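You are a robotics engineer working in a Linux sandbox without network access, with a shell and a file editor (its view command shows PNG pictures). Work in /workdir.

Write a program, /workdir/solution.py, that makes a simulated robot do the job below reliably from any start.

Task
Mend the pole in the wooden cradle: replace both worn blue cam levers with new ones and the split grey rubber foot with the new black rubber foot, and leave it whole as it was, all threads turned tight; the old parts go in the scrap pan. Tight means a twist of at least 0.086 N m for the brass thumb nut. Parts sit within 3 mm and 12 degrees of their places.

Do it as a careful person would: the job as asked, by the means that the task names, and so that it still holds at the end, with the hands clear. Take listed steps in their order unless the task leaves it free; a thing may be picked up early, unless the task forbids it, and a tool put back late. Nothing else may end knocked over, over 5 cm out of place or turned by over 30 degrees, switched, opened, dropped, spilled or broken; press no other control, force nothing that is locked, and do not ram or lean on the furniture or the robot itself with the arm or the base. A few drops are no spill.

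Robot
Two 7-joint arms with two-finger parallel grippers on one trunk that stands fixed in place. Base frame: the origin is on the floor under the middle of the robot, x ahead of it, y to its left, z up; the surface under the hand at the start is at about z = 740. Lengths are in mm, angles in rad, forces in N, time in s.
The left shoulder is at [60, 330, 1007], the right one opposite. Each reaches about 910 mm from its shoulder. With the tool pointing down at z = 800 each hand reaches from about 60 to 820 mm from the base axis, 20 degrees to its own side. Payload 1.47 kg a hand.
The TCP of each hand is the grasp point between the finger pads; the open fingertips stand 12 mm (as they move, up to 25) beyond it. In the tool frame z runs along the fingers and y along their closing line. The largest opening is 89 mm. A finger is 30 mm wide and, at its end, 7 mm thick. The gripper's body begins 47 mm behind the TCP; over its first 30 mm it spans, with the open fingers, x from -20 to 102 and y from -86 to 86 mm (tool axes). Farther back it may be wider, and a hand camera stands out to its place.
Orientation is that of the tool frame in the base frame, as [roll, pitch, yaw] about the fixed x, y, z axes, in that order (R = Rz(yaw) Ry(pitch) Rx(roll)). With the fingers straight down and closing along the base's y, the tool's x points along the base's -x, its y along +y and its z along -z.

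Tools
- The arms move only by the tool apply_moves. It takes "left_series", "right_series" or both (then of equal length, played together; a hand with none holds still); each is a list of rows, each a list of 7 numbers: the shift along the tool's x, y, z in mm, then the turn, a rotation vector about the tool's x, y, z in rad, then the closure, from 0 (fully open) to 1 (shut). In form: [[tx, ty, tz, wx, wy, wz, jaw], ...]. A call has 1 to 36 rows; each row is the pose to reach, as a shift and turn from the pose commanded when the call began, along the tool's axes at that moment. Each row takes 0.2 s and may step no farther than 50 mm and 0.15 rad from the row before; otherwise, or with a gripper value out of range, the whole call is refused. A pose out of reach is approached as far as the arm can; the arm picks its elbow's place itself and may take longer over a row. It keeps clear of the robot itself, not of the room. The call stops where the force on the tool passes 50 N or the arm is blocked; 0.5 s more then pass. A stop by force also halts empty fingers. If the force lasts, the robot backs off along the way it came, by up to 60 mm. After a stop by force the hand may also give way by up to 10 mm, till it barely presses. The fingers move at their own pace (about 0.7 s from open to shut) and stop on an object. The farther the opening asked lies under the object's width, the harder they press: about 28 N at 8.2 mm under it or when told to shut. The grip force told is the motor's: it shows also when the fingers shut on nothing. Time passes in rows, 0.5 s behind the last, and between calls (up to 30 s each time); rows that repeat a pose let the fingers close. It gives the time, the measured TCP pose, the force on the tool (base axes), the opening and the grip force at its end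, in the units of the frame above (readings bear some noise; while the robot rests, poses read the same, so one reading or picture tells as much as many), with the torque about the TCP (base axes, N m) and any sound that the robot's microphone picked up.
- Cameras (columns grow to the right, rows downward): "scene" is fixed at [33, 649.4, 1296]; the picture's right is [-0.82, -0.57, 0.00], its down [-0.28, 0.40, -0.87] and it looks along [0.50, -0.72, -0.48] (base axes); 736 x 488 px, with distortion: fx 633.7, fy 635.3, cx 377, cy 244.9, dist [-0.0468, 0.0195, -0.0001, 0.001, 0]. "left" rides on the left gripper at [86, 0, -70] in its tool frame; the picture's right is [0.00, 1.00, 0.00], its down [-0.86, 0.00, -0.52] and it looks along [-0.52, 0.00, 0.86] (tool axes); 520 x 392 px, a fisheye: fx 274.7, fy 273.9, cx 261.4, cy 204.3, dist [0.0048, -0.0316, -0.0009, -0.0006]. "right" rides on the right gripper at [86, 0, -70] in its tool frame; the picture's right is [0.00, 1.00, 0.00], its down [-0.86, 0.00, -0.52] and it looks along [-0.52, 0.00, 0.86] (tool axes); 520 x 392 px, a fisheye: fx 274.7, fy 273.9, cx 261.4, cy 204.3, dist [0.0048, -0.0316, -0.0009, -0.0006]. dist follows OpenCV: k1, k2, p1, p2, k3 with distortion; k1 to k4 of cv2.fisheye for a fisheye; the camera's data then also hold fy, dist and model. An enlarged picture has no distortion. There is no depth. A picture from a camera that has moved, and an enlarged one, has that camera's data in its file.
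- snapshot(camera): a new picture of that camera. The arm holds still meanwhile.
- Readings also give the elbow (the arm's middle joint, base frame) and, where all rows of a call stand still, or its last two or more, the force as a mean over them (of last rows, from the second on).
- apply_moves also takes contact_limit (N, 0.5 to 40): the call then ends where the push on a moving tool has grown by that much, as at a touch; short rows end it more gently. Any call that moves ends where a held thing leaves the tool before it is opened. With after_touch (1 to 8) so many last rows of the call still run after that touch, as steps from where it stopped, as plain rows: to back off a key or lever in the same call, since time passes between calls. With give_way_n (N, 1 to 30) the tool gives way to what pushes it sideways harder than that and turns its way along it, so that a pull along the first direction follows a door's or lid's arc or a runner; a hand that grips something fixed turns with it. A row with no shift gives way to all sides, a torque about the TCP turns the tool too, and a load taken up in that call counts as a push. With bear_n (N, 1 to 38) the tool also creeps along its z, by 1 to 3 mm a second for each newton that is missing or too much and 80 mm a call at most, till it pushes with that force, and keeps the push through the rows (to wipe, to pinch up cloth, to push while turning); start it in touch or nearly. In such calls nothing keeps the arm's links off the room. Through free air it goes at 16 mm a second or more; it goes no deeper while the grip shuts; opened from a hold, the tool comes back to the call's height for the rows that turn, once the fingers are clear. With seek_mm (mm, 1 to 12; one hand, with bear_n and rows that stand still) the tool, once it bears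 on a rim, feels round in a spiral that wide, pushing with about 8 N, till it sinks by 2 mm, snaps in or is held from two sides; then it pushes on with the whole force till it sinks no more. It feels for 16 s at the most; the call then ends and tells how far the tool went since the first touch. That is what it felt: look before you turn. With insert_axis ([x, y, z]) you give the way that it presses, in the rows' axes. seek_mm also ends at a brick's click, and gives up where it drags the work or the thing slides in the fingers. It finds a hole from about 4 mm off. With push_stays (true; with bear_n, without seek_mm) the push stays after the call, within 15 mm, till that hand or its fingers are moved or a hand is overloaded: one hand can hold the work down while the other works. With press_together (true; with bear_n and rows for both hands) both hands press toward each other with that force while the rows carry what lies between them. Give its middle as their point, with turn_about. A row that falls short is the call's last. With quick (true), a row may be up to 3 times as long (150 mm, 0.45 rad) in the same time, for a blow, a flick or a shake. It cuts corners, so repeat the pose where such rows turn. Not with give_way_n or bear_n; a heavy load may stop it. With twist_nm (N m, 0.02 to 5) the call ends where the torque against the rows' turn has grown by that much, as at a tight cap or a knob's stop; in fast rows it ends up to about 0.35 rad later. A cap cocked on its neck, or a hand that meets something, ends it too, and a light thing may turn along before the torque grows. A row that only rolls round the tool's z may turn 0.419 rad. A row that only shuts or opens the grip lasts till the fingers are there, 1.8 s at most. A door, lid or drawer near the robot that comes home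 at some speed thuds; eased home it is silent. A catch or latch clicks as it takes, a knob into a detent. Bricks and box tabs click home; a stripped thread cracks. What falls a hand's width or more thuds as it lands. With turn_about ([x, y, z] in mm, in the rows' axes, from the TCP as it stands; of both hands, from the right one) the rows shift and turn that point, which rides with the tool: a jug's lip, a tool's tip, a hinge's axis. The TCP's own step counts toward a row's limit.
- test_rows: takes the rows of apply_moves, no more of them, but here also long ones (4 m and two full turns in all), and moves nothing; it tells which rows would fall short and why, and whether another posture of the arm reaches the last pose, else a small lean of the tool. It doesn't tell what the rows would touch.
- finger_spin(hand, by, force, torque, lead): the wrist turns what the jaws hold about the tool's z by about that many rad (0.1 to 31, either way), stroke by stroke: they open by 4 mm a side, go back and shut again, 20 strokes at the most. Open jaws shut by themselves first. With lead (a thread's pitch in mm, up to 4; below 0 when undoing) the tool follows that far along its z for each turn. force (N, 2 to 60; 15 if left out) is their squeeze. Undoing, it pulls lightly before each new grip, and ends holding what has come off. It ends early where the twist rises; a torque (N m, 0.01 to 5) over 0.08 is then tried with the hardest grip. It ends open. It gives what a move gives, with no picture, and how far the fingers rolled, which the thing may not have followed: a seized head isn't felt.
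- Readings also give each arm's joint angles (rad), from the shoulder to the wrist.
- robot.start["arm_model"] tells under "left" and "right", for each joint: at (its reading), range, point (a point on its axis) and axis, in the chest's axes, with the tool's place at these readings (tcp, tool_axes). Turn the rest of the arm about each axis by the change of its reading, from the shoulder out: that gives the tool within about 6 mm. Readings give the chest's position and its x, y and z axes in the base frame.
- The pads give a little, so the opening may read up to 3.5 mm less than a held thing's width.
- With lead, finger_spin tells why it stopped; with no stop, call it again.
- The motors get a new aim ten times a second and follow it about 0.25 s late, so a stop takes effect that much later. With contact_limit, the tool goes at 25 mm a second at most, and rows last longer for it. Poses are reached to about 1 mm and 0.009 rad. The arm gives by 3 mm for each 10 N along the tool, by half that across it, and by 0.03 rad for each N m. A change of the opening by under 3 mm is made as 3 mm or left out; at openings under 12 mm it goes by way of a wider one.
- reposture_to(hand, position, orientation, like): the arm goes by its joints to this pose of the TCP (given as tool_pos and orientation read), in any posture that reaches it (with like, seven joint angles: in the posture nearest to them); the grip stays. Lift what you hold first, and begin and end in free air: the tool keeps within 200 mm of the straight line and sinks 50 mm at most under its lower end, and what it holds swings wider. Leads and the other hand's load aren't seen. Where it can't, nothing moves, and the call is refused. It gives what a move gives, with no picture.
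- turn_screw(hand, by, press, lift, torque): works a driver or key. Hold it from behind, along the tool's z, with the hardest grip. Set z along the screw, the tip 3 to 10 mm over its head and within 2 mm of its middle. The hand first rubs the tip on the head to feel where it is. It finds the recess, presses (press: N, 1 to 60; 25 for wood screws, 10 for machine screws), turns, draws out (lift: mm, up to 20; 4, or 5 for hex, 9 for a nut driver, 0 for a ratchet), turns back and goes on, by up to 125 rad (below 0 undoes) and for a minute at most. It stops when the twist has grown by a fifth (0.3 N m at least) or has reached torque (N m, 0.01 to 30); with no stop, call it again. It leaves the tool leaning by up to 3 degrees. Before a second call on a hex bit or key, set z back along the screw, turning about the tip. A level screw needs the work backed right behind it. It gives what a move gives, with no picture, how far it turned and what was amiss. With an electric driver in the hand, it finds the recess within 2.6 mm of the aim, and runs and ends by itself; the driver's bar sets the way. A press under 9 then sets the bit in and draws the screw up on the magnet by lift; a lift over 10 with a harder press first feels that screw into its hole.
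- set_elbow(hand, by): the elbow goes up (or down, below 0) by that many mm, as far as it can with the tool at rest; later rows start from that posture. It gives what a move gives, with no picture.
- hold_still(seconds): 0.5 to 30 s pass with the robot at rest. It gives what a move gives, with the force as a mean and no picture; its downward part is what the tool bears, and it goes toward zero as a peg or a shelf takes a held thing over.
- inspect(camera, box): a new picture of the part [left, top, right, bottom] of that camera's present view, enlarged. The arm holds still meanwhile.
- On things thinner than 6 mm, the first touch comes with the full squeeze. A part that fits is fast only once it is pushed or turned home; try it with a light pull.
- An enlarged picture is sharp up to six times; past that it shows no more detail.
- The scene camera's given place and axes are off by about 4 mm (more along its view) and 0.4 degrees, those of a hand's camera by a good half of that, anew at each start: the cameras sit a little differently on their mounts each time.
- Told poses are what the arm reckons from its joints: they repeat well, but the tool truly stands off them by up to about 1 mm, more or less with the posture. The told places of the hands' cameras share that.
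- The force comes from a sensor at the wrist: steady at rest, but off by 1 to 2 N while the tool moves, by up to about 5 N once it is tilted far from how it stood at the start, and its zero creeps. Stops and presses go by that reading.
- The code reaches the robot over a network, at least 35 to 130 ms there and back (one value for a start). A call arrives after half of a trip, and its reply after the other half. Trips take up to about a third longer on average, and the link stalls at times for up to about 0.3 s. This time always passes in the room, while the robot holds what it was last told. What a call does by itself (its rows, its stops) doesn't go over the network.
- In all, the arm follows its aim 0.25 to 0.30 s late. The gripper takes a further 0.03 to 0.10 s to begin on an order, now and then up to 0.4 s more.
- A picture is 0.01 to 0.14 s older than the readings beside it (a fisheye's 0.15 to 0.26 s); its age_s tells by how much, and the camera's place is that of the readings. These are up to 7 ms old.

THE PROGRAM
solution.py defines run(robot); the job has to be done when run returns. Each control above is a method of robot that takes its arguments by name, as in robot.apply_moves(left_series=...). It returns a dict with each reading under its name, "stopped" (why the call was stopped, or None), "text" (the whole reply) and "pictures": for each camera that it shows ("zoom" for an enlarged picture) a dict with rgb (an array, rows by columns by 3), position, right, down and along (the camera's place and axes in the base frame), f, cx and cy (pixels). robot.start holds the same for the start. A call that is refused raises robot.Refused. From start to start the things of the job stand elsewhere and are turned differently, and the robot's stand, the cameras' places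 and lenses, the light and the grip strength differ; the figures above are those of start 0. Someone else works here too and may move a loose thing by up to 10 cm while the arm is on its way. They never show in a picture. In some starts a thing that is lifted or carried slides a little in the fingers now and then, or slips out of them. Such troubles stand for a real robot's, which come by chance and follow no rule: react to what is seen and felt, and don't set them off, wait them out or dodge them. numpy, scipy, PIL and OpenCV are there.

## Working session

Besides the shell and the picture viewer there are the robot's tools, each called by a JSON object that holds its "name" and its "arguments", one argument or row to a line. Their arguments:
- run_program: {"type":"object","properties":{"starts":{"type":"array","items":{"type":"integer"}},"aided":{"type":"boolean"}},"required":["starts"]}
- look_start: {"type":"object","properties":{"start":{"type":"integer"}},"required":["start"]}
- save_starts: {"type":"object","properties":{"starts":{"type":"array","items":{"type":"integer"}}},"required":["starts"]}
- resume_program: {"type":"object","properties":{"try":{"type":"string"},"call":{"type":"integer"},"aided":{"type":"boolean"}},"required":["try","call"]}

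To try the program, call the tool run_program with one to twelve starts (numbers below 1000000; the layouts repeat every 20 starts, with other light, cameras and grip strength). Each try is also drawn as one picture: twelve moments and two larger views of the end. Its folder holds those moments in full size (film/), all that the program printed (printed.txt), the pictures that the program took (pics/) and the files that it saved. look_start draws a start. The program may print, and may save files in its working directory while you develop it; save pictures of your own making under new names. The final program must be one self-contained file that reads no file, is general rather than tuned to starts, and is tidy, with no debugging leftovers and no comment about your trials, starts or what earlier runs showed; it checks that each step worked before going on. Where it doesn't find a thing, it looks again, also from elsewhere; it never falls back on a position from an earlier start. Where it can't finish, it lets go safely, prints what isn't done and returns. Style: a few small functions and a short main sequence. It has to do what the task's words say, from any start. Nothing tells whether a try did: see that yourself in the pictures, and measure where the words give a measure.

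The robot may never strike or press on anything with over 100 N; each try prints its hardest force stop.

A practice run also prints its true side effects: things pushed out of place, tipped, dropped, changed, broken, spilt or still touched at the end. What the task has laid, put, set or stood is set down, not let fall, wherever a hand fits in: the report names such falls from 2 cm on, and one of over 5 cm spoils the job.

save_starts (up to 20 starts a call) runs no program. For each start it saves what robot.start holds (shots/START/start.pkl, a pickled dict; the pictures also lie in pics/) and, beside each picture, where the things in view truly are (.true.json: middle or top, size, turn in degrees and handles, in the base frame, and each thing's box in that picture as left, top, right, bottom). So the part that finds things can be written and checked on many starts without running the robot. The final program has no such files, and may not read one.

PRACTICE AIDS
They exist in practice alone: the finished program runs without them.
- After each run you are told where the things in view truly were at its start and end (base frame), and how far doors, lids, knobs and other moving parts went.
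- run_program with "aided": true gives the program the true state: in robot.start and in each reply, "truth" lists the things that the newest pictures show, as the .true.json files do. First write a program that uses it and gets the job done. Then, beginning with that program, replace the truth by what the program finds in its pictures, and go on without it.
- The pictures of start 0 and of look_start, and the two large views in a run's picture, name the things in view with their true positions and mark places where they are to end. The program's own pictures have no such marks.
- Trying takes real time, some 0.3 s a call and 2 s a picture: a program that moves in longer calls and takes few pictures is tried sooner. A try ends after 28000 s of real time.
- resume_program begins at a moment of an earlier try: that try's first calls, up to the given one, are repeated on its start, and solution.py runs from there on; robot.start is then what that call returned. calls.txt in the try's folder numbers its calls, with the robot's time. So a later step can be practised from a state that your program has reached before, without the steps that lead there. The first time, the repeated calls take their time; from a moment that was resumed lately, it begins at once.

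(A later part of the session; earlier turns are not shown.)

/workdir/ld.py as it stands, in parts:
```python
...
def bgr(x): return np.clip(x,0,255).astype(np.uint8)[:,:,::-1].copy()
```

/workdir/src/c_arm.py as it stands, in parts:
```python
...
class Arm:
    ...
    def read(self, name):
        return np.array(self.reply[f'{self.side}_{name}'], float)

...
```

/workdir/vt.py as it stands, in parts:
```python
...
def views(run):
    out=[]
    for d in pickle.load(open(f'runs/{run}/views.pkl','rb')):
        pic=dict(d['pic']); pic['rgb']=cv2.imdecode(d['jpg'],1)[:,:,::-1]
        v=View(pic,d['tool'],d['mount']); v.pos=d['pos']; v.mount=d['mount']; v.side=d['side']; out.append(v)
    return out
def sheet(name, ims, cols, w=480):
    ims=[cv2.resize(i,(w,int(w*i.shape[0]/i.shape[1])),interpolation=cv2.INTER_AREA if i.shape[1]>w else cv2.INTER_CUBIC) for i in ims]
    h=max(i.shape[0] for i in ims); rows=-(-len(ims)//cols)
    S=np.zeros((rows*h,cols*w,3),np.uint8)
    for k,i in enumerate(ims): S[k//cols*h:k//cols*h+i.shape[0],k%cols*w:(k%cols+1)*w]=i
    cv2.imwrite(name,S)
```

```bash
cd /workdir && cat src/d_job.py
```

```text
# ---------------------------------------------------------------- the pole and the cameras

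def wide_views(left, right):
    """Pictures of the whole bench: those of the start, then new ones from several places."""
    for arm in (left, right):
        yield View(arm.lens, arm.lens_pose[1], arm.mount)
    for y in (150, 400, -100):
        left.travel(np.array([420, y, TABLE + 330]), 0.3)
        yield left.snapshot()


def pair_of_nuts(view, middle):
    """The tops of the two nuts near middle, the one toward the foot first, or None."""
    plan = Plan(view, middle, 100, 0.35)
    rings = [(s, p) for s, p in plan.peaks(plan.ring_scores(NUT_RING), 6, 10) if s > 0.3]
    if not plan.blue().any():
        return None
    levers = plan.points[plan.blue()].mean(0)
    pairs = [(sa + sb, a, b) for sa, a in rings for sb, b in rings
             if abs(apart(a, b) - STUD_SPACING) < 8 and 8 < apart(levers, a + (b - a) * 0.5) < 40 and apart(levers, b) < apart(levers, a)]
    if not pairs:
        return None
    _, a, b = max(pairs, key=lambda pair: pair[0])
    log('nuts', _, a, b, levers)
    return view.eye + (np.array([a, b]) - view.eye) * STUD_SPACING / apart(a, b)


def find_nuts(left, right):
    """Find the blue levers from afar, and the nuts on them from close by."""
    for view in wide_views(left, right):
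        plan = Plan(view, np.array([500, 80, TABLE + 60]), 400, 2)
        area, middle = plan.peaks(cv2.blur(plan.blue().astype(np.float32), (65, 65)) * 130 ** 2)[0]
        if area < 150:
            continue
        middle = plan.points[plan.blue() & (np.linalg.norm(plan.points - middle, axis=2) < 100)].mean(0) + 10 * UP
        for yaw in (0.4, 1.6):
            left.face(middle, yaw, above=130)
            nuts = pair_of_nuts(left.close_up(middle, 95), middle)
            if nuts is not None:
                return nuts
    raise Trouble('the pole was not found')


def solve_mount(sightings, nuts, height_known):
    """The camera's mount and the nuts' tops that agree best with the sightings (view, nut, pixel)."""
    def tops(x):
        return np.column_stack([x[6:10].reshape(2, 2), [x[10]] * 2])

    def misses(x):
        seen = [(View(view.picture, view.tool, x[:6]).pixels(tops(x)[nut])[0] - pixel) * 1000 / view.picture['f']
                for view, nut, pixel in sightings]
        return np.r_[np.ravel(seen), x[:6] / [4, 3, 5, 0.005, 0.005, 0.005], (apart(*tops(x)) - STUD_SPACING) / 0.05,
                     (x[10] - nuts[0, 2]) / (0.05 if height_known else 10)]

    fit = least_squares(misses, np.r_[np.zeros(6), nuts[:, :2].ravel(), nuts[0, 2]], loss='soft_l1', x_scale='jac')
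    log('mount', fit.x[:3], fit.x[3:6] * 1000, tops(fit.x).ravel(), 'rms', fit.fun[:-8].std(), np.abs(fit.fun[:-8]).max())
    return fit.x[:6], tops(fit.x)


def calibrate(arm, nuts, height_known):
    """Look at the nuts from all round, to find both them and how the camera sits on the hand."""
    arm.safe, sightings = nuts[0, 2] + 55, []
    for yaw in (0.4, 1.6, 2.8, 4.0, 3.4, 2.2, 1.0):
        arm.travel(arm.within_reach(nuts.mean(0)), arm.sign * yaw, JAWS)
        view = arm.close_up(nuts.mean(0), 54)
        rings = [find_ring(view, nut, NUT_RING, 10) for nut in nuts]
        sightings += [(view, i, view.pixels(ring)[0]) for i, ring in enumerate(rings) if ring is not None]
        if len(sightings) >= 4:
            arm.mount, found = solve_mount(sightings, nuts, height_known)
            nuts = np.array([at_height(p, nuts[0, 2]) for p in found]) if height_known else found
        if len(sightings) >= 7:
            arm.pole = Pole(nuts)
            return sightings, nuts
    raise Trouble(f'the {arm.side} camera does not make out the nuts')


def free_spot(arm, along, room, shared=False):
    """A bare spot of the board, with room about it, near this place along the pole. Both arms reach a shared one."""
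    wish = arm.pole.at(-70, along, BOARD)
    arm.face(wish, arm.pole.heading - np.pi / 2 + 0.3 * arm.sign, above=190)
    plan = Plan(arm.snapshot(), wish, 240, 2)
    across = arm.pole.local(plan.points)[..., 0]
    bare = (np.abs(slopes(plan.level)).max(2) < 0.07) & plan.seen & (across > -130) & (across < 0)
    _, labels = cv2.connectedComponents(bare.astype(np.uint8), connectivity=4)
    bare &= labels == np.bincount(labels[bare], minlength=1).argmax()
    clearance = cv2.distanceTransform(bare.astype(np.uint8), cv2.DIST_L2, 5) * plan.grain
    for user in (arm, arm.other) if shared else (arm,):
        clearance *= user.reaches(plan.points, 30)
    log_image('free', plan, bare, clearance > room)
    if clearance.max() <= 0.6 * room:
        raise Trouble('there is no room on the board to put a part down')
    cost = np.where(clearance > 0.6 * room, plan.distance + 20 * np.maximum(room - clearance, 0), np.inf)
    log('spot', arm.pole.local(plan.points.reshape(-1, 3)[cost.argmin()]), clearance.ravel()[cost.argmin()])
    return plan.points.reshape(-1, 3)[cost.argmin()]


def survey(left, right):
    """Find the pole and calibrate both cameras. One touch on the board settles all heights."""
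    for arm in (left, right):
        arm.reposture(arm.home, arm.sign * np.pi / 2)
    sightings, nuts = calibrate(left, find_nuts(left, right), False)
    spot = free_spot(left, 40, 25)
    left.travel(spot, np.pi / 2, 0.0)
    if not left.lower(spot[2] + FINGERTIP - 14, near=28):
        raise Trouble('the board is not where it was seen')
    log('board', left.pos[2] - FINGERTIP, spot[2])
    nuts[:, 2] = left.pos[2] - FINGERTIP - BOARD
    left.mount, nuts = solve_mount(sightings, nuts, True)
    left.pole, left.safe = Pole(nuts), nuts[0, 2] + 55
    left.park()
    calibrate(right, nuts, True)


# ---------------------------------------------------------------- loose parts

class Part:
    """A part and where it was last. In the hand it has a width, and its origin is at held in the tool's frame."""

    def __init__(self, kind, place):
        self.kind, self.place, self.width, self.held = kind, place, None, None


def examine(arm, kind, guess, rests, within=20):
    """How a part of this kind lies near guess, or None."""
    arm.travel(arm.within_reach(guess), opening=JAWS)
    views = arm.look_round(guess, kind.radius + within + 5)
    fits = [kind.locate(views, guess, rest, within) for rest in rests]
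    log('examine', kind.name, np.array([fit.score for fit in fits]) * 10, arm.pole.local(guess))
    if kind.hole and rests[0] is kind.rests[0] and fits[0].score > 0.35:
        top = fits[0].at(kind.hole.top)
        ring = locate_ring(views, top, kind.hole.radii, 4)
        log('hole', None if ring is None else ring - top)
        fits[0] = (fits[0]._replace(score=0.0) if ring is None
                   else fits[0]._replace(score=fits[0].score + 0.1, origin=fits[0].origin + ring - top))
    fit = max(fits, key=lambda fit: fit.score)
    log('seen', kind.name, fit.score, 'rest', [f is fit for f in fits].index(True), arm.pole.local(fit.origin), 'yaw', wrap(fit.yaw - arm.pole.heading))
    return fit if fit.score > 0.45 else None


def on_pole(arm, fit):
    return fit is not None and arm.pole.local(fit.origin)[2] > ON_POLE


def likely_places(arm, part):
    """Where the part was last, then whatever looks like it in wide views of the bench, the nearest first."""
    pole, kind = arm.pole, part.kind
    places = [at_height(part.place, pole.origin[2] + LOOSE)]
    yield places[0]
    bench = [pole.at(across, along, LOOSE) for across in (-220, -60, 100) for along in range(-330, 400, 160)]
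    lies = [(yaw, rest) for rest in kind.rests for yaw in ([0.0] if rest.round else CIRCLE)]
    for middle in sorted(places + bench, key=lambda point: apart(point, places[0])):
        looker = min((arm, arm.other), key=lambda one: apart(one.shoulder, middle))
        looker.face(middle, pole.heading * looker.sign, above=190, opening=JAWS)
        fits, known = kind.fits(looker.snapshot(), middle, lies, 120, 1.2, count=3), len(places)
        for fit in sorted(fits, key=lambda fit: -fit.score):
            if fit.score > 0.35 and len(places) < known + 3 and min(apart(fit.origin, place) for place in places) > 12:
                log('wide', kind.name, fit.score, pole.local(fit.origin))
                places.append(fit.origin)
                yield fit.origin


def find(arm, part, pan=None):
    """Find the part, or its twin, off the pole and outside the pan. Gives a hand that reaches it, and its fit."""
    def scrapped(point):
        return pan is not None and apart(point, pan) < PAN_RADIUS - 10

    for place in likely_places(arm, part):
        hand = arm if arm.reaches(place) else arm.other
        if hand.reaches(place) and not scrapped(place):
            fit = examine(hand, part.kind, place, part.kind.rests)
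            if fit and not on_pole(hand, fit) and not scrapped(fit.origin):
                part.place = fit.origin
                return hand, fit
    raise Lost(f'the {part.kind.name} is nowhere to be seen')


def pick(arm, part, fit, slide=0.0, flip=0.0):
    """Grip the part as it lies, the fingers slid sideways or flipped round if need be. True if it is held."""
    point = fit.origin + turn('z', fit.yaw) @ np.add(fit.rest.grip, (slide, 0, FINGERTIP))
    opening = 1.1 * fit.rest.width + 13
    arm.travel(point, fit.yaw + flip, opening)
    if arm.lower(point[2]):
        arm.move(arm.aim + UP)
    if arm.pos[2] < point[2] + 5 and abs(arm.grip() - fit.rest.width) < 2 + 0.15 * fit.rest.width:
        log('picked', part.kind.name, arm.pos - point, arm.read('opening'), slide, flip)
        arm.carry(part, fit.origin)
        return True
    log('EVENT missed', part.kind.name, arm.pos - point, arm.read('opening'))
    arm.release(opening)
    return False


def set_down(arm, point, yaw, lean=0.0, doubt=10):
    """Put the carried part down on point, whose height is known to within doubt."""
    part = arm.load
    target = point + 8 * UP - tool_axes(yaw, lean) @ part.held
    arm.travel(target, yaw)
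    if lean:
        arm.move(lean=lean, rest=1)
    if not arm.lower(target[2] - doubt, near=2 * doubt, force=2.0):
        raise Trouble(f'nothing was felt under the {part.kind.name}')
    log('set down', arm.pos - target)
    arm.release(part.width + 11)
    part.place = point
    arm.rise()


def spot_for(arm, kind, near, shared=False):
    return free_spot(arm, arm.pole.local(near)[1], max(32, kind.radius + 8), shared)


def put_aside(arm):
    set_down(arm, spot_for(arm, arm.load.kind, arm.pos), arm.pole.heading * arm.sign)


def take(arm, part, pan=None):
    """Get the part into this hand. One that lies out of its reach is handed over by the board. Unless it is
    bound for the pan, one that lies awkwardly is moved first, and one that has fallen over is tipped upright."""
    failures = []
    for _ in tries(f'the {part.kind.name} cannot be picked up', 12):
        hand, fit = find(arm, part, pan)
        upright, misses = fit.rest is part.kind.rests[0], sum(apart(fit.origin, place) < 5 for place in failures)
        if fit.rest.round:
            fit = fit._replace(yaw=hand.pole.heading + np.pi / 2 + np.pi / 3 * (misses // 3))
        slide, flip = ((0, 9, -9) if upright else (-9, 9, 0))[misses % 3], 0.0 if hand.turns_to(fit.yaw) else np.pi
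        ready = hand is arm and (pan is not None or (upright and not slide and not flip))
        spot = None if ready else spot_for(hand, part.kind, fit.origin, shared=hand is not arm)
        if not pick(hand, part, fit, slide, flip):
            failures.append(fit.origin)
            continue
        hand.move(hand.aim + 14 * UP, step=3)
        if ready:
            return
        log('EVENT rearrange', part.kind.name, upright, slide, flip)
        if pan is None and not upright and slide < 0 and not flip:
            set_down(hand, spot, hand.pole.heading + np.pi / 2, lean=1.15)
        else:
            set_down(hand, spot, hand.pole.heading * arm.sign + flip)


def find_pan(arm):
    """The middle of the scrap pan's rim."""
    for shift in ((0, 0), (-120, 0), (0, -140), (120, 0), (0, 140)):
        middle = arm.pole.at(*np.add(PAN_SIDE, (*shift, 0)))
        arm.face(middle, arm.pole.heading - np.pi, above=230)
        plan = Plan(arm.snapshot(), middle, 260, 2)
        score, pan = plan.peaks(plan.ring_scores([PAN_RADIUS]))[0]
        log('pan', score, pan)
        if score > 0.55:
            return pan
    raise Trouble('the scrap pan was not found')


def scrap(arm, part, pan, aside):
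    """Lay the part in the pan, aside mm from its middle, and see that the pan is still there."""
    for _ in tries(f'the {part.kind.name} does not get into the pan'):
        try:
            if arm.load is not part:
                take(arm, part, pan)
            floor = pan + arm.pole.axes @ [aside if part.width < 30 else 0, 0, -PAN_DEPTH]
            set_down(arm, floor, arm.pole.heading - np.pi, doubt=28)
        except Slipped:
            continue
        except Lost:
            if apart(part.place, pan) < PAN_RADIUS + 40:    # it fell at the pan and lies nowhere else
                return
            raise
        pan = find_pan(arm)
        if apart(part.place, pan) < PAN_RADIUS - 10:
            return


# ---------------------------------------------------------------- studs and nuts

def measure(arm, guess, radii):
    """The middle of the ring under the hand, or None."""
    middle = locate_ring(arm.look_round(guess, 20), guess, radii)
    log('measured', radii[0], None if middle is None else arm.pole.local(middle))
    return middle


def measure_stud(arm, index):
    """The tip of a bare stud."""
    for attempt in tries('a stud is not to be seen', 3):
        arm.travel(arm.pole.stud(index) + arm.pole.axes @ [-15 * attempt, 0, 0], opening=26)
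        tip = measure(arm, arm.pole.stud(index, STUD_TOP), STUD_RING)
        if tip is not None:
            return tip


def nut_on_stud(arm, index):
    """The top of the nut on a stud, or None. The eye of a lever looks alike, but lies lower."""
    if apart(arm.aim, arm.pole.stud(index)) > 5:
        arm.travel(arm.pole.stud(index), opening=26)
    top = measure(arm, arm.pole.stud(index, THREAD / 2), NUT_RING)
    return top if top is not None and arm.pole.local(top)[2] > -6 else None


def put_over_stud(arm, tip, yaw, sink):
    """Lower the carried part till the stud with this tip is sink mm in its hole, and let go. Else put it aside."""
    part, hole = arm.load, arm.load.kind.hole
    top, thickness = part.held + tool_axes(0).T @ part.kind.rests[0].tilt @ hole.top, 2 * hole.top[2]
    hover = tip + (thickness + 10) * UP - tool_axes(yaw) @ (top + [10, 0, 0])
    arm.travel(hover, yaw)
    arm.move(hover, step=12, rest=2)
    view = arm.close_up(hover + tool_axes(yaw) @ (top + [5, 0, 8]), 22)
    stud, ring = find_ring(view, tip, STUD_RING, 4), find_ring(view, arm.pos + arm.axes @ top, hole.radii, 7)
    if stud is not None and ring is not None:
        sight = (ring - view.eye) / np.linalg.norm(ring - view.eye)
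        ring += sight * (sight @ (arm.pos + arm.axes @ top - ring))
        log('in hand', top, arm.axes.T @ (ring - arm.pos) - top, arm.axes.T @ (stud - tip))
        level = arm.pos + stud + thickness * UP - ring
        arm.move(level + 8 * UP, step=12, rest=1)
        arm.trim()
        arm.move(level + 4 * UP, rest=1)
        arm.creep(-UP, sink + 7, 2.5)
        depth = level[2] - arm.pos[2]
        log('over stud', 'miss', arm.axes.T @ (arm.pos - level), 'depth', depth, arm.force)
        if depth > 0.8 * sink - 1.1:
            return arm.release(part.width + 10)
        arm.creep(UP, max(depth, 0) + 4, 4.0)
    log('EVENT not over stud')
    return put_aside(arm)


def straddle_nut(arm, top):
    """Bring the open fingers down on both sides of a nut."""
    if arm.aim[2] > top[2] + 25:
        arm.travel(top, STROKE[1], 26)
        if arm.lower(top[2] + 17.3):
            raise Trouble('the fingers do not get round a nut')


def spin_nut(arm, top, rise):
    """Turn the nut whose top is at top, stroke by stroke, till it should have risen (or sunk) by rise."""
    start, end = STROKE if rise > 0 else STROKE[::-1]
    lead = PITCH * (end - start) / (2 * np.pi) * UP
    straddle_nut(arm, top)
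    for count in range(int(np.ceil(rise / lead[2]))):
        point = top + 17.3 * UP + count * lead
        arm.move(point, start, opening=26, twist=0.4, rest=1)
        poses = [(point + share * lead, start + share * (end - start), 0, 0) for share in (0, *np.linspace(0, 1, 8), 1, 1)]
        arm.follow(poses + [(point + lead, end, 0, 26)])


def tighten(arm, top):
    """Turn the nut down to its seat, then on in small steps till the twist, read at rest, is well over TIGHT."""
    straddle_nut(arm, top)
    for _ in tries('a nut does not turn tight', 12):
        arm.move(top + 17.3 * UP, STROKE[1], opening=26, twist=0.4, rest=1)
        zero, twists = arm.read('wrist_torque')[2], [0.0]
        arm.grip()
        seated = arm.move(yaw=STROKE[0] + 0.2, twist=0.1, twist_nm=TIGHT)
        while seated and len(twists) < 12 and min(twists[-2:]) < 1.5 * TIGHT:
            arm.move(yaw=arm.yaw - 0.04, rest=1)
            twists.append(arm.read('wrist_torque')[2] - zero)
        log('tighten', seated, STROKE[1] - arm.yaw, np.array(twists) * 10)
        arm.release(26)
        if min(twists[-2:]) >= 1.5 * TIGHT:
            return


def take_off_nut(arm, nut, index):
    """Run the nut up its thread till it rises no more, lift it off and put it on the board."""
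    spot = free_spot(arm, 35 + 65 * index, 32)
    top = last = seat = nut_on_stud(arm, index)
    if top is None:
        raise Trouble('a nut is not to be seen on its stud')
    for _ in tries('a nut does not come off its stud', 10):
        if top[2] - seat[2] < THREAD - 1.5 or top[2] - last[2] > 0.3:
            spin_nut(arm, top, max(seat[2] + THREAD - top[2], 0.6))
        else:
            with suppress(Slipped):
                lift_nut(arm, nut, top, spot)
        last, top = top, nut_on_stud(arm, index)
        if top is None:
            return


def lift_nut(arm, nut, top, spot):
    """Lift a loose nut and put it on spot. One that still hangs on its thread gets more turns instead."""
    straddle_nut(arm, top)
    arm.move(top + 17.3 * UP, STROKE[0], twist=0.4, rest=1)
    arm.grip()
    arm.carry(nut, top - 6 * UP)
    arm.creep(UP, 7, 4.0)
    log('nut lifted', arm.force)
    if arm.force[2] > -1.2:
        return set_down(arm, spot, STROKE[0])
    arm.creep(-UP, 7, 0.0)
    arm.release(26)
    return spin_nut(arm, top, 1.0)


def screw_on(arm, nut, index):
    """Put the nut on its stud, run it down onto the lever and turn it tight."""
    tip, top, tight = measure_stud(arm, index), None, False
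    for _ in tries('a nut does not go down on its lever', 10):
        height = None if top is None else top[2] - tip[2] + STUD_TOP
        if top is None:
            with suppress(Slipped):
                take(arm, nut)
                put_over_stud(arm, tip, STROKE[1], 12 + STUD_TOP - THREAD)
        elif height > THREAD / 2 and not tight:
            spin_nut(arm, top, 1 - min(height, THREAD))
        elif not tight:
            tighten(arm, top)
            tight = True
        elif height < THREAD / 2:
            return
        top = nut_on_stud(arm, index)


# ---------------------------------------------------------------- levers

def grip_pole(arm, point, yaw):
    """Shut the fingers on the pole at a point of its axis. True if it is as thick there as the tube or a foot."""
    arm.travel(point, yaw, 45)
    if arm.lower(point[2] + 18, force=4.0):
        raise Trouble(f'the {arm.side} hand does not get round the pole')
    return arm.grip() > 14.5


@contextmanager
def holding(arm, place):
    """Hold the pole meanwhile, so that it stays in its cradle."""
    if not grip_pole(arm, arm.pole.at(*place), arm.pole.heading):
        raise Trouble(f'the {arm.side} hand gets no hold of the pole')
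    try:
        yield
    finally:
        arm.release(45)
        arm.park()


def lever_on_stud(arm, kind, index):
    """The fit of the lever that hangs on a stud, or None."""
    fit = examine(arm, kind, arm.pole.stud(index, LUG), [DROOPING], within=24)
    return fit if on_pole(arm, fit) and apart(fit.at(LEVER_HOLE.top), arm.pole.stud(index)) < 7 else None


def take_off_lever(left, right, lever, index):
    """The left hand lifts a lever off its stud while the right holds the pole, and lays it where both reach."""
    for attempt in tries('a lever does not come off its stud'):
        fit = lever_on_stud(left, lever.kind, index)
        if fit is None and attempt:
            return
        if fit is None:
            continue
        spot = free_spot(left, -100, 36, shared=True)
        with suppress(Slipped):
            with holding(right, FOOT_GRIP):
                if pick(left, lever, fit, flip=0.0 if left.turns_to(fit.yaw) else np.pi):
                    start = left.aim
                    if left.move(start + 22 * UP, step=1.5, contact_limit=8):
                        log('EVENT lever stays')
                        left.move(start, step=3)
                        left.release(20)
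            if left.load:
                set_down(left, spot, left.pole.heading)


def fit_lever(left, right, lever, index):
    """Put a new lever on a stud, its paddle along the pole."""
    tip, yaw = measure_stud(left, index), left.pole.heading + LEVER_SHUT
    for _ in tries('a new lever does not go onto its stud'):
        with suppress(Slipped):
            take(left, lever)
            put_over_stud(left, tip, yaw, STUD_TOP - LUG)
        fit = lever_on_stud(left, NEW_LEVER, index)
        if fit and abs(wrap(fit.yaw - yaw)) < 0.2:
            return
        if fit:
            take_off_lever(left, right, lever, index)


# ---------------------------------------------------------------- foot

def strain(right, left, direction, way):
    """Move the right hand along the pole by way, the left bearing what would shift the board. True at a snap."""
    start, snapped = right.pos, False
    for _ in range(60):
        force = right.nudge(direction, 3.0)
        snapped, borne = 'snap' in str(right.reply.get('heard')), left.force @ direction
        if not snapped and (force - borne > 9 or borne > force + 3):
            left.nudge(-direction, np.clip(0.6 * (force - borne - 3), -10, 5) if force > 3 else -0.6 * borne)
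            snapped = 'snap' in str(left.reply.get('heard'))
        log('strain', right.force, left.force, (right.pos - start) @ direction, snapped)
        if snapped or (right.pos - start) @ direction > way or force > 43:
            break
    for _ in range(12):
        loaded = max((left, right), key=lambda arm: np.linalg.norm(arm.force))
        if np.linalg.norm(loaded.force) > 3:
            loaded.move(loaded.aim + 0.45 * loaded.force * min(1, 10 / np.linalg.norm(loaded.force)), rest=1)
    log('eased', right.force, left.force)
    return snapped


def foot_on_tip(arm, kind):
    """The fit of the foot that is on the pole's tip, or None."""
    fit = examine(arm, kind, arm.pole.at(*FOOT_SEAT), FOOT_RESTS[:1], within=24)
    return fit._replace(yaw=arm.pole.heading - np.pi) if on_pole(arm, fit) else None


def pull_off_foot(left, right, foot):
    """Pull the foot off the tip. It ends in the right hand, unless it has slipped out."""
    along, seat = right.pole.axes[:, 1], foot.place
    for _ in tries('the old foot does not come off', 4):
        with suppress(Slipped), holding(left, TUBE_GRIP):
            if not grip_pole(right, seat - 5 * along, right.pole.heading - np.pi):
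                right.release(45)
                return
            right.carry(foot, seat)
            strain(right, left, -along, 36)
            if (seat - right.pos) @ along > 38:
                return
            right.release(45)


def push_on_foot(left, right, foot, seat, fit):
    """Push the foot home, from the hand or from where it hangs on the tip. False if it had to be drawn back."""
    along, yaw = right.pole.axes[:, 1], right.pole.heading - np.pi
    with holding(left, TUBE_GRIP):
        if fit and not pick(right, foot, fit):
            return False
        home = seat - tool_axes(yaw) @ foot.held
        if not fit:
            right.travel(home - 38 * along, yaw)
            right.lower(home[2])
            right.move(home - 6 * along, step=2, contact_limit=5)
        snapped = strain(right, left, along, 30)
        log('foot', right.pos - home, snapped)
        if snapped or (home - right.pos) @ along < 0.5:
            right.release(45)
            right.rise()
            return True
        strain(right, left, -along, 38 - (home - right.pos) @ along)
    put_aside(right)
    return False


def change_foot(left, right):
    pan, fit = find_pan(right), foot_on_tip(right, OLD_FOOT)
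    seat = fit.origin if fit else right.pole.at(*FOOT_SEAT)
    old, new = Part(OLD_FOOT, seat), Part(NEW_FOOT, right.pole.at(*SPARE_FOOT))
    pull_off_foot(left, right, old)
    scrap(right, old, pan, 26)
    fit = None
    for _ in tries('the new foot does not go home on the tip'):
        with suppress(Slipped):
            if not fit:
                take(right, new)
            if push_on_foot(left, right, new, seat, fit):
                log('foot check', foot_on_tip(right, NEW_FOOT) is not None)
                return
        fit = foot_on_tip(right, NEW_FOOT)


def change_levers(left, right):
    pole = left.pole
    nuts = [Part(NUT, pole.stud(index)) for index in (0, 1)]
    for index in (0, 1):
        take_off_nut(left, nuts[index], index)
    for index in (0, 1):
        old = Part(OLD_LEVER, pole.stud(index))
        take_off_lever(left, right, old, index)
        scrap(right, old, find_pan(right), -30 + 24 * index)
    for index in (0, 1):
        fit_lever(left, right, Part(NEW_LEVER, pole.at(*SPARE_LEVERS[index])), index)
    for index in (0, 1):
        screw_on(left, nuts[index], index)


# ---------------------------------------------------------------- the job

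def withdraw(arm):
    """Put down what the hand carries, let go and clear the work."""
    with suppress(Trouble, arm.robot.Refused):
        if arm.load and arm.aim[2] > arm.safe - 5:
            put_aside(arm)
    with suppress(Trouble, arm.robot.Refused):
        arm.release(max(arm.opening, arm.read('opening') + 15) if arm.read('opening') < JAWS - 15 else JAWS)
        arm.park()


def run(robot):
    left, right = Arm(robot, 'left'), Arm(robot, 'right')
    left.other, right.other = right, left
    to_do = [('finding the pole', survey), ('changing the levers', change_levers), ('changing the foot', change_foot)]
    try:
        while to_do:
            to_do[0][1](left, right)
            to_do.pop(0)
    except (Trouble, robot.Refused) as trouble:
        log_failure(robot, trouble)
        print(f'Not done: {", ".join(name for name, _ in to_do)} ({trouble}).')
    for arm in (right, left):
        withdraw(arm)
```

```bash
cd /workdir && cp -r src tmp/src_020 && cat tmp/sh.sh vt.py tmp/ed.py && grep -v '~' runs/020_start61/log.txt | grep -v ' ring ' | cut -c1-170 | tail -70
```

```text
grep -v '~' runs/$1/log.txt | grep -vE " (ring|meeting|strain|mount|spot|hole|examine) " | cut -c1-${2:-120}
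import sys, pickle
def log(*a): print(*[np.round(x,2) if isinstance(x,(float,np.ndarray,np.floating)) else x for x in a])
exec(open("src/a_core.py").read()); exec(open('src/b_vision.py').read())
from ld import *
np.set_printoptions(precision=2, suppress=True, linewidth=150)
BOARDS={0:(458,40),1:(608,240),2:(558,140),3:(508,40),4:(508,140),5:(508,190),6:(408,140),7:(458,190),8:(558,190),9:(408,90),10:(508,140),11:(408,190),12:(558,90),13:(458,140),14:(558,40),15:(508,40),16:(458,40),17:(508,190),18:(458,90),19:(458,240)}
def studs(s): b=np.array([*BOARDS[s%20],811.]); return [b+[28,-95,0],b+[28,-20,0]]
def views(run):
    out=[]
    for d in pickle.load(open(f'runs/{run}/views.pkl','rb')):
        pic=dict(d['pic']); pic['rgb']=cv2.imdecode(d['jpg'],1)[:,:,::-1]
        v=View(pic,d['tool'],d['mount']); v.pos=d['pos']; v.mount=d['mount']; v.side=d['side']; out.append(v)
    return out
def sheet(name, ims, cols, w=480):
    ims=[cv2.resize(i,(w,int(w*i.shape[0]/i.shape[1])),interpolation=cv2.INTER_AREA if i.shape[1]>w else cv2.INTER_CUBIC) for i in ims]
    h=max(i.shape[0] for i in ims); rows=-(-len(ims)//cols)
    S=np.zeros((rows*h,cols*w,3),np.uint8)
    for k,i in enumerate(ims): S[k//cols*h:k//cols*h+i.shape[0],k%cols*w:(k%cols+1)*w]=i
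    cv2.imwrite(name,S)
import re
def sub(path, old, new):
    path='/workdir/src/'+path
    s=open(path).read(); assert s.count(old)==1,(path,old,s.count(old)); open(path,'w').write(s.replace(old,new))
def func(path, name, new):
    """replace a top-level function or method by name"""
    path='/workdir/src/'+path
    s=open(path).read()
    m=re.search(r'^( *)def '+name+r'\(.*\n(?:(?:\1 +.*|)\n)*', s, re.M); assert m,name
    body=m.group(0); tail=len(body)-len(body.rstrip('\n'))
    open(path,'w').write(s[:m.start()]+(new.strip('\n')+'\n'*tail if new else '')+s[m.end():])
   7.6 v0 nuts 1.82 [639.8 146.2 810.0] [639.8 220.7 810.0] [641.0 202.5 810.0]
  12.6 v2 mount [1.9 0.8 0.3] [-0.9 2.5 -0.2] [637.1 145.8 810.0 637.0 220.8 810.0] rms 0.21 0.41
  15.7 v3 mount [2.0 1.0 0.4] [-0.9 1.9 0.1] [637.0 145.8 810.0 636.8 220.8 810.0] rms 0.42 1.20
  18.8 v4 mount [1.9 0.9 -0.1] [-0.8 3.4 0.0] [637.0 145.7 810.3 636.9 220.7 810.3] rms 0.54 1.06
  26.1 v5 spot [-70.0 40.0 -56.0] 37.56
  36.5 v5 board 754.20 754.28
  36.5 v5 mount [1.9 0.9 0.0] [-0.8 3.4 0.0] [637.0 145.7 810.2 636.9 220.7 810.2] rms 0.54 1.06
  50.8 v7 mount [-2.4 -1.6 4.4] [1.5 0.8 0.3] [636.3 145.6 810.2 636.2 220.6 810.2] rms 0.15 0.26
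  53.9 v8 mount [-3.0 -1.8 4.2] [2.7 3.6 0.3] [636.0 145.2 810.2 636.0 220.2 810.2] rms 0.58 1.05
  57.0 v9 mount [-3.0 -1.6 4.3] [4.6 2.5 0.3] [635.9 145.2 810.2 635.9 220.2 810.2] rms 0.61 1.39
  67.2 v10 spot [-70.0 35.0 -56.0] 50.00
  74.8 v13 meeting 3 0.14 [637.1 145.7 810.4]
  74.8 v13 measured 2.73 [0.1 -0.0 0.2]
 182.5 v16 meeting 3 0.18 [637.6 147.0 814.9]
 182.5 v16 measured 2.73 [0.6 1.3 4.7]
 199.6 v19 meeting 3 0.14 [637.5 147.0 814.9]
 199.6 v19 measured 2.73 [0.5 1.3 4.7]
 211.9 v19 nut lifted [-0.5 -0.2 -0.3]
 221.6 v19 set down [0.5 0.1 -1.8]
 232.4 v22 meeting 3 inf None
 232.4 v22 meeting 2 inf None
 232.4 v22 measured 2.73 None
 239.8 v23 spot [-70.0 100.0 -56.0] 49.58
 247.3 v26 meeting 3 0.06 [637.3 221.8 810.3]
 247.3 v26 measured 2.73 [0.4 76.0 0.1]
 354.8 v29 meeting 3 0.07 [637.5 222.1 815.2]
 354.8 v29 measured 2.73 [0.7 76.3 5.0]
 371.7 v32 meeting 3 0.30 [638.0 222.3 815.3]
 371.7 v32 measured 2.73 [1.1 76.6 5.1]
 384.2 v32 nut lifted [-0.4 0.0 -0.5]
 387.2 v32 EVENT SLIPPED nut [-22.1 84.1 55.0]
 394.5 v35 meeting 3 0.10 [637.3 221.8 815.2]
 394.5 v35 measured 2.73 [0.4 76.1 5.0]
 415.0 v35 nut lifted [0.6 0.9 -1.4]
 456.7 v38 meeting 3 0.11 [637.2 221.7 815.1]
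 456.7 v38 measured 2.73 [0.4 76.0 4.9]
 469.0 v38 nut lifted [0.7 0.3 -1.6]
 508.4 v41 meeting 3 0.07 [637.3 221.8 815.1]
 508.4 v41 measured 2.73 [0.4 76.1 4.9]
 520.7 v41 nut lifted [0.8 0.1 -2.1]
 560.0 v44 meeting 3 0.10 [637.5 221.9 815.2]
 560.0 v44 measured 2.73 [0.6 76.2 5.0]
 572.8 v44 nut lifted [0.5 0.3 -1.8]
 613.8 v47 meeting 3 0.11 [637.2 221.9 815.1]
 613.8 v47 measured 2.73 [0.4 76.1 4.9]
 626.1 v47 nut lifted [0.6 0.4 -1.8]
 665.6 v50 meeting 3 0.17 [637.4 221.8 815.2]
 665.6 v50 measured 2.73 [0.6 76.1 5.0]
 677.9 v50 nut lifted [0.7 0.2 -1.6]
 719.6 v53 meeting 3 0.16 [637.4 221.9 815.1]
 719.6 v53 measured 2.73 [0.6 76.1 4.9]
 731.9 v53 nut lifted [0.3 0.4 -1.6]
 771.9 v56 meeting 3 0.09 [637.3 221.8 815.1]
 771.9 v56 measured 2.73 [0.4 76.1 4.9]
 771.9 v56 FAILED Trouble('a nut does not come off its stud') ['change_levers', 'take_off_nut', 'tries']
```

```bash
cd /workdir && awk '$1>370 && $1<420' runs/020_start61/log.txt | grep -v ' ring ' | cut -c1-110; echo; sh tmp/sh.sh 020_start88 | tail -42
```

```text
 371.7   ~l [637.5 221.8 833.0] e [-0.0 -0.3 -0.2] y 0.40 F [0.0 -0.1 -0.2] op 25.6 7   J 0.7 0.6 -0.6 1.7 0.4
 371.7 v32 meeting 3 0.30 [638.0 222.3 815.3]
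 371.7 v32 measured 2.73 [1.1 76.6 5.1]
 372.9   ~l [638.4 222.5 832.7] e [0.4 0.2 0.1] y 0.30 F [0.2 0.2 -0.1] op 25.6 2   J 0.7 0.6 -0.6 1.7 0.4 1.0
 374.4   ~l [638.3 222.1 832.6] e [0.3 -0.2 -0.0] y 0.30 F [-0.1 -1.2 -0.3] op 15.6 2   J 0.7 0.6 -0.6 1.7 0.4
 375.5   ~l [638.3 222.1 832.6] e [0.4 0.2 -0.8] y 0.30 F [0.0 -0.6 -0.4] op 15.6 2   J 0.7 0.6 -0.6 1.7 0.4 1
 376.6   ~l [638.4 222.2 833.5] e [0.5 0.3 -0.7] y 0.30 F [0.0 -0.1 -0.6] op 15.6 2   J 0.7 0.6 -0.6 1.7 0.4 1
 377.6   ~l [638.5 222.5 834.7] e [0.6 0.6 -0.3] y 0.30 F [0.0 0.2 -0.5] op 15.6 2   J 0.7 0.6 -0.6 1.7 0.4 1.
 378.7   ~l [638.4 222.3 835.9] e [0.5 0.4 0.1] y 0.30 F [-0.1 0.0 -0.4] op 15.6 2   J 0.7 0.6 -0.6 1.7 0.4 1.
 379.8   ~l [638.4 222.2 836.5] e [0.5 0.3 -0.1] y 0.30 F [0.1 0.0 -0.6] op 15.6 2   J 0.7 0.6 -0.6 1.7 0.4 1.
 380.9   ~l [638.4 222.1 836.5] e [0.5 0.2 -0.9] y 0.30 F [0.0 0.1 -0.7] op 15.6 2   J 0.7 0.6 -0.6 1.7 0.4 1.
 382.0   ~l [638.3 222.2 837.3] e [0.4 0.3 -0.9] y 0.30 F [-0.1 0.3 -0.4] op 15.6 2   J 0.7 0.6 -0.6 1.7 0.4 1
 383.1   ~l [638.4 222.2 838.6] e [0.5 0.3 -0.4] y 0.30 F [-0.2 0.1 -0.5] op 15.6 2   J 0.7 0.6 -0.6 1.7 0.4 1
 384.2   ~l [638.6 222.3 839.6] e [0.7 0.4 -0.2] y 0.30 F [-0.2 0.2 -0.6] op 15.6 2   J 0.7 0.6 -0.6 1.7 0.4 1
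 384.2 v32 nut lifted [-0.4 0.0 -0.5]
 385.3   ~l [637.6 221.5 864.4] e [-0.3 -0.4 -0.8] y 0.30 F [-0.3 0.2 -0.5] op 15.6 2   J 0.7 0.6 -0.6 1.7 0.4
 387.2   ~l [614.7 229.8 865.2] e [0.4 0.1 -0.0] y 0.30 F [0.0 0.2 -0.1] op 0.0 4   J 0.7 0.5 -0.6 1.8 0.4 1.0
 387.2 v32 EVENT SLIPPED nut [-22.1 84.1 55.0]
 388.5   ~l [637.2 220.6 865.1] e [0.3 -0.1 -0.1] y 0.30 F [0.0 0.0 -0.3] op 26.0 3   J 0.7 0.6 -0.6 1.7 0.4 1
 390.0   ~l [637.2 220.8 865.2] e [0.2 0.1 0.0] y 0.40 F [0.1 0.5 -0.4] op 26.0 3   J 0.7 0.6 -0.6 1.7 0.4 1.0
 392.2   ~l [637.3 220.6 864.6] e [0.3 -0.1 -0.6] y 2.20 F [0.1 0.1 -0.3] op 26.0 7   J 0.9 0.7 -1.0 1.6 0.7 1
 394.5   ~l [637.1 220.5 864.6] e [0.1 -0.2 -0.6] y 4.00 F [-0.2 0.3 -0.2] op 26.0 7   J 1.1 0.9 -1.2 1.6 0.9 
 394.5 v35 meeting 3 0.10 [637.3 221.8 815.2]
 394.5 v35 measured 2.73 [0.4 76.1 5.0]
 397.5   ~l [637.2 222.2 865.0] e [-0.1 0.4 -0.2] y 2.80 F [0.2 0.4 -0.5] op 26.0 11   J 1.0 0.8 -1.1 1.6 0.7 
 399.4   ~l [637.1 222.2 844.0] e [-0.2 0.3 -0.5] y 2.80 F [-0.1 0.4 -0.2] op 26.0 6   J 1.0 0.8 -1.0 1.7 0.8 
 401.7   ~l [637.4 222.5 832.4] e [0.2 0.5 -0.1] y 2.80 F [0.1 0.2 0.1] op 26.0 8   J 1.0 0.8 -1.0 1.7 0.8 1.1
 404.0   ~l [637.1 222.0 832.6] e [-0.2 0.2 0.1] y 0.30 F [0.0 0.1 -0.5] op 26.0 8   J 0.7 0.6 -0.6 1.7 0.4 1.
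 405.3   ~l [637.5 221.7 832.1] e [0.2 -0.1 -0.4] y 0.30 F [0.0 -1.0 -0.3] op 15.6 2   J 0.7 0.6 -0.6 1.7 0.4 
 406.4   ~l [637.3 221.7 832.4] e [0.0 0.2 -0.9] y 0.30 F [-0.1 -0.5 -0.2] op 15.6 2   J 0.7 0.6 -0.6 1.7 0.4 
 407.4   ~l [637.5 221.5 833.0] e [0.2 0.0 -1.1] y 0.30 F [0.2 0.2 -0.3] op 15.6 2   J 0.7 0.6 -0.6 1.7 0.4 1.
 408.5   ~l [637.6 221.6 834.2] e [0.3 0.1 -0.7] y 0.30 F [0.2 0.3 -0.2] op 15.6 2   J 0.7 0.6 -0.6 1.7 0.4 1.
 409.6   ~l [637.6 221.8 835.0] e [0.3 0.3 -0.7] y 0.30 F [0.3 0.5 -1.9] op 15.6 2   J 0.7 0.6 -0.6 1.7 0.4 1.
 410.7   ~l [637.8 221.7 835.6] e [0.5 0.2 -0.9] y 0.30 F [0.2 0.6 -1.8] op 15.6 2   J 0.7 0.6 -0.6 1.7 0.4 1.
 411.8   ~l [638.0 221.9 836.3] e [0.7 0.4 -1.0] y 0.30 F [0.1 0.6 -1.9] op 15.6 2   J 0.7 0.6 -0.6 1.7 0.4 1.
 412.9   ~l [637.7 221.4 837.4] e [0.4 -0.1 -0.7] y 0.30 F [0.6 0.7 -1.9] op 15.6 2   J 0.7 0.6 -0.6 1.7 0.4 1
 414.0   ~l [637.9 221.5 837.9] e [0.6 0.0 -1.0] y 0.30 F [0.7 0.8 -1.9] op 15.6 2   J 0.7 0.6 -0.6 1.7 0.4 1.
 415.0   ~l [638.1 221.6 838.7] e [0.8 0.1 -1.0] y 0.30 F [0.6 1.0 -1.9] op 15.6 2   J 0.7 0.6 -0.6 1.7 0.4 1.
 415.0 v35 nut lifted [0.6 0.9 -1.4]
 416.1   ~l [638.2 221.5 838.4] e [0.7 -0.3 -0.5] y 0.30 F [0.5 0.5 -1.5] op 15.6 2   J 0.7 0.6 -0.6 1.7 0.4 1
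 417.2   ~l [637.9 221.5 838.2] e [0.4 -0.3 0.1] y 0.30 F [1.8 -1.0 -1.4] op 15.6 2   J 0.7 0.6 -0.6 1.7 0.4 1
 418.3   ~l [637.6 221.7 836.6] e [-0.4 0.3 -0.7] y 0.30 F [0.2 -0.3 -1.1] op 15.6 2   J 0.7 0.6 -0.6 1.7 0.4 
 419.4   ~l [638.6 221.5 836.1] e [0.6 0.1 -0.4] y 0.30 F [-0.5 0.2 -1.1] op 15.6 2   J 0.7 0.6 -0.6 1.7 0.4 1

   7.6 v0 nuts 1.81 [587.2 98.1 810.0] [586.5 171.6 810.0] [588.3 152.3 810.0]
  36.0 v5 board 753.60 751.76
  74.2 v13 measured 2.73 [-0.3 -0.1 -0.1]
 179.8 v16 measured 2.73 [-1.2 0.2 4.6]
 196.7 v19 measured 2.73 [-1.0 0.6 4.6]
 208.7 v19 nut lifted [-0.2 -0.1 -0.5]
 211.9 v19 EVENT left [539.1 118.5 864.1] thud None False
 211.9 v19 EVENT SLIPPED nut [-47.1 23.5 54.5]
 219.0 v22 measured 2.73 [-0.5 1.9 -9.6]
 233.8 v26 measured 2.73 [-0.1 76.1 -0.0]
 340.1 v29 measured 2.73 [-0.7 76.2 4.7]
 356.9 v32 measured 2.73 [-0.7 76.0 4.6]
 369.1 v32 nut lifted [-0.6 0.1 -0.1]
 372.1 v32 EVENT SLIPPED nut [-23.6 84.1 54.3]
 379.0 v35 measured 2.73 [-0.3 76.2 4.9]
 404.0 v38 measured 2.73 [0.3 75.8 4.7]
 416.0 v38 nut lifted [-0.3 0.4 -1.6]
 458.1 v41 measured 2.73 [0.3 76.0 4.7]
 470.4 v41 nut lifted [0.3 0.6 -1.2]
 505.4 v44 measured 2.73 [0.3 76.0 4.5]
 517.6 v44 nut lifted [0.1 0.9 -1.9]
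 558.5 v47 measured 2.73 [0.3 76.0 4.6]
 570.5 v47 nut lifted [0.0 0.3 -1.6]
 611.4 v50 measured 2.73 [0.2 75.9 4.5]
 623.3 v50 nut lifted [0.0 0.2 -1.9]
 664.1 v53 measured 2.73 [0.3 75.8 4.7]
 676.1 v53 nut lifted [0.0 0.3 -1.9]
 715.2 v56 measured 2.73 [-0.2 75.8 4.7]
 715.2 v56 FAILED Trouble('a nut does not come off its stud') ['change_levers', 'take_off_nut', 'tries']
```

```bash
cd /workdir && sh tmp/sh.sh 020_start46 | tail -42; echo; sh tmp/sh.sh 020_start67 | tail -36; ls runs/020_start46 runs/020_start46/pics | tail -12
```

```text
 243.8 v26 measured 2.73 [-0.5 76.1 -0.4]
 349.1 v29 measured 2.73 [-0.6 76.6 4.6]
 366.0 v32 measured 2.73 [-0.3 76.7 4.7]
 377.8 v32 nut lifted [-0.1 0.1 -0.2]
 387.2 v32 set down [0.1 -0.1 -2.0]
 397.3 v35 measured 2.73 None
 404.6 v38 seen old lever 0.80 rest 0 [0.8 18.9 -18.3] yaw -0.07
 436.4 v39 picked old lever [-0.2 0.2 0.5] [5.5] 0.00 0.00
 452.9 v39 EVENT SLIPPED old lever [-11.9 10.2 55.1]
 460.2 v42 seen old lever 0.51 rest 0 [0.2 19.1 -7.9] yaw -0.06
 496.3 v43 picked old lever [0.2 0.4 0.0] [4.8] 0.00 0.00
 501.9 v43 EVENT right [455.8 -89.9 816.5] None stopped in row 1 (left hand): the held thing left the tool; the commande
 510.0 v43 EVENT SLIPPED old lever [5.3 40.1 55.3]
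 517.3 v46 seen old lever 0.00 rest 0 [0.0 0.0 -21.0] yaw -0.00
 527.3 v47 pan 0.83 [288.7 -173.2 790.1]
 536.7 v50 seen old lever 0.26 rest 2 [23.7 36.5 -19.2] yaw -1.43
 551.1 v51 wide old lever 0.77 [-36.8 31.8 -48.0]
 568.6 v54 seen old lever 0.73 rest 1 [-38.3 32.8 -52.7] yaw 0.37
 582.3 v54 EVENT missed old lever [0.4 -0.2 13.6] [69.5]
 591.6 v57 seen old lever 0.73 rest 1 [-38.1 32.7 -52.7] yaw 0.37
 610.6 v57 EVENT missed old lever [0.4 -0.0 29.6] [69.5]
 619.9 v60 seen old lever 0.72 rest 1 [-38.2 32.8 -52.5] yaw 0.37
 640.5 v60 EVENT missed old lever [-0.3 -0.2 13.2] [69.9]
 650.4 v63 seen old lever 0.73 rest 1 [-38.2 32.7 -52.4] yaw 0.37
 670.5 v63 EVENT missed old lever [-0.4 0.4 13.2] [69.9]
 679.9 v66 seen old lever 0.72 rest 1 [-38.2 32.7 -52.8] yaw 0.37
 697.9 v66 EVENT missed old lever [0.4 0.1 29.3] [69.5]
 707.0 v69 seen old lever 0.72 rest 1 [-38.1 33.1 -52.3] yaw 0.37
 727.1 v69 EVENT missed old lever [0.4 -0.3 13.0] [69.5]
 736.5 v72 seen old lever 0.73 rest 1 [-38.1 32.7 -52.3] yaw 0.37
 756.7 v72 EVENT missed old lever [-0.0 0.0 13.2] [69.9]
 766.0 v75 seen old lever 0.73 rest 1 [-38.0 32.9 -52.6] yaw 0.37
 784.1 v75 EVENT missed old lever [0.3 -0.1 30.0] [69.5]
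 793.1 v78 seen old lever 0.73 rest 1 [-38.1 32.8 -52.4] yaw 0.37
 813.4 v78 EVENT missed old lever [-0.1 0.1 13.1] [69.9]
 822.9 v81 seen old lever 0.73 rest 1 [-38.2 32.9 -52.6] yaw 0.37
 842.5 v81 EVENT missed old lever [-0.1 -0.3 13.4] [69.9]
 851.8 v84 seen old lever 0.73 rest 1 [-38.2 32.7 -52.6] yaw 0.37
 870.6 v84 EVENT missed old lever [0.4 -0.0 29.4] [69.5]
 879.7 v87 seen old lever 0.73 rest 1 [-38.2 32.7 -52.6] yaw 0.37
 900.4 v87 EVENT missed old lever [-0.1 -0.1 13.5] [69.5]
 901.4 v87 FAILED Trouble('the old lever cannot be picked up') ['change_levers', 'scrap', 'take', 'tries']

 464.0 v42 seen old lever 0.00 rest 0 [0.0 0.0 -21.0] yaw 0.03
 474.4 v43 pan 0.81 [352.6 -126.2 790.0]
 482.8 v46 seen old lever 0.87 rest 0 [-69.2 -101.2 -51.3] yaw -0.00
 498.7 v46 picked old lever [0.9 -0.1 0.2] [5.5] 0 0.00
 516.5 v46 set down [0.3 -0.3 -7.2]
 521.4 v47 pan 0.82 [352.6 -126.2 790.0]
 534.5 v50 seen old lever 0.75 rest 0 [1.6 91.0 -17.8] yaw -0.10
 570.0 v51 picked old lever [-0.3 -0.3 0.5] [5.5] 0.00 0.00
 586.4 v51 EVENT SLIPPED old lever [-4.2 79.7 55.3]
 593.4 v54 seen old lever 0.00 rest 0 [0.0 75.0 -21.0] yaw -2.35
 602.9 v55 pan 0.82 [346.6 -124.2 790.0]
 612.3 v58 seen old lever 0.72 rest 1 [-21.9 97.1 -52.4] yaw -2.49
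 628.4 v58 EVENT missed old lever [-0.2 0.2 30.9] [69.4]
 637.5 v61 seen old lever 0.79 rest 1 [-21.8 97.2 -52.4] yaw -2.49
 654.2 v61 EVENT missed old lever [0.1 0.3 34.6] [69.8]
 663.3 v64 seen old lever 0.78 rest 1 [-21.6 97.2 -52.4] yaw -2.49
 680.0 v64 EVENT missed old lever [-0.1 -0.2 35.0] [69.8]
 689.5 v67 seen old lever 0.77 rest 1 [-21.7 97.1 -52.1] yaw -2.49
 706.3 v67 EVENT missed old lever [0.9 -0.4 32.1] [69.8]
 715.4 v70 seen old lever 0.78 rest 1 [-21.7 96.9 -52.4] yaw -2.49
 731.9 v70 EVENT missed old lever [0.1 -0.3 34.9] [69.8]
 741.0 v73 seen old lever 0.78 rest 1 [-21.6 97.3 -52.3] yaw -2.49
 757.4 v73 EVENT missed old lever [0.1 -0.2 35.0] [69.8]
 766.7 v76 seen old lever 0.79 rest 1 [-21.8 97.1 -52.2] yaw -2.49
 783.2 v76 EVENT missed old lever [0.2 -0.3 32.3] [69.8]
 792.4 v79 seen old lever 0.78 rest 1 [-21.6 97.2 -52.3] yaw -2.49
 808.3 v79 EVENT missed old lever [0.4 0.1 35.6] [69.8]
 817.7 v82 seen old lever 0.78 rest 1 [-21.8 97.1 -52.2] yaw -2.49
 834.3 v82 EVENT missed old lever [-0.0 0.3 35.0] [69.8]
 843.6 v85 seen old lever 0.78 rest 1 [-21.8 97.3 -52.6] yaw -2.49
 860.7 v85 EVENT missed old lever [0.6 0.1 32.9] [69.8]
 869.9 v88 seen old lever 0.78 rest 1 [-21.6 97.1 -51.7] yaw -2.49
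 886.4 v88 EVENT missed old lever [0.1 -0.1 34.7] [69.8]
 895.5 v91 seen old lever 0.79 rest 1 [-21.8 97.1 -52.3] yaw -2.49
 911.9 v91 EVENT missed old lever [-0.4 -0.0 35.5] [69.8]
 912.9 v91 FAILED Trouble('the old lever cannot be picked up') ['change_levers', 'scrap', 'take', 'tries']
485_zoom.json
485_zoom.png
487_zoom.json
487_zoom.png
489_zoom.json
489_zoom.png
497_left.json
497_left.png
498_right.json
498_right.png
499_scene.json
499_scene.png
```

```bash
cd /workdir && cat > tmp/v1.py <<'E'
exec(open('vt.py').read())
a=views('020_start46'); b=views('020_start67')
sheet('tmp/s1.png',[bgr(v.picture['rgb']) if False else v.picture['rgb'][:,:,::-1] for v in (a[51],a[52],a[54],b[55],b[56],b[58])],3,520)
E
python3 tmp/v1.py
```

```text
(no output)
```

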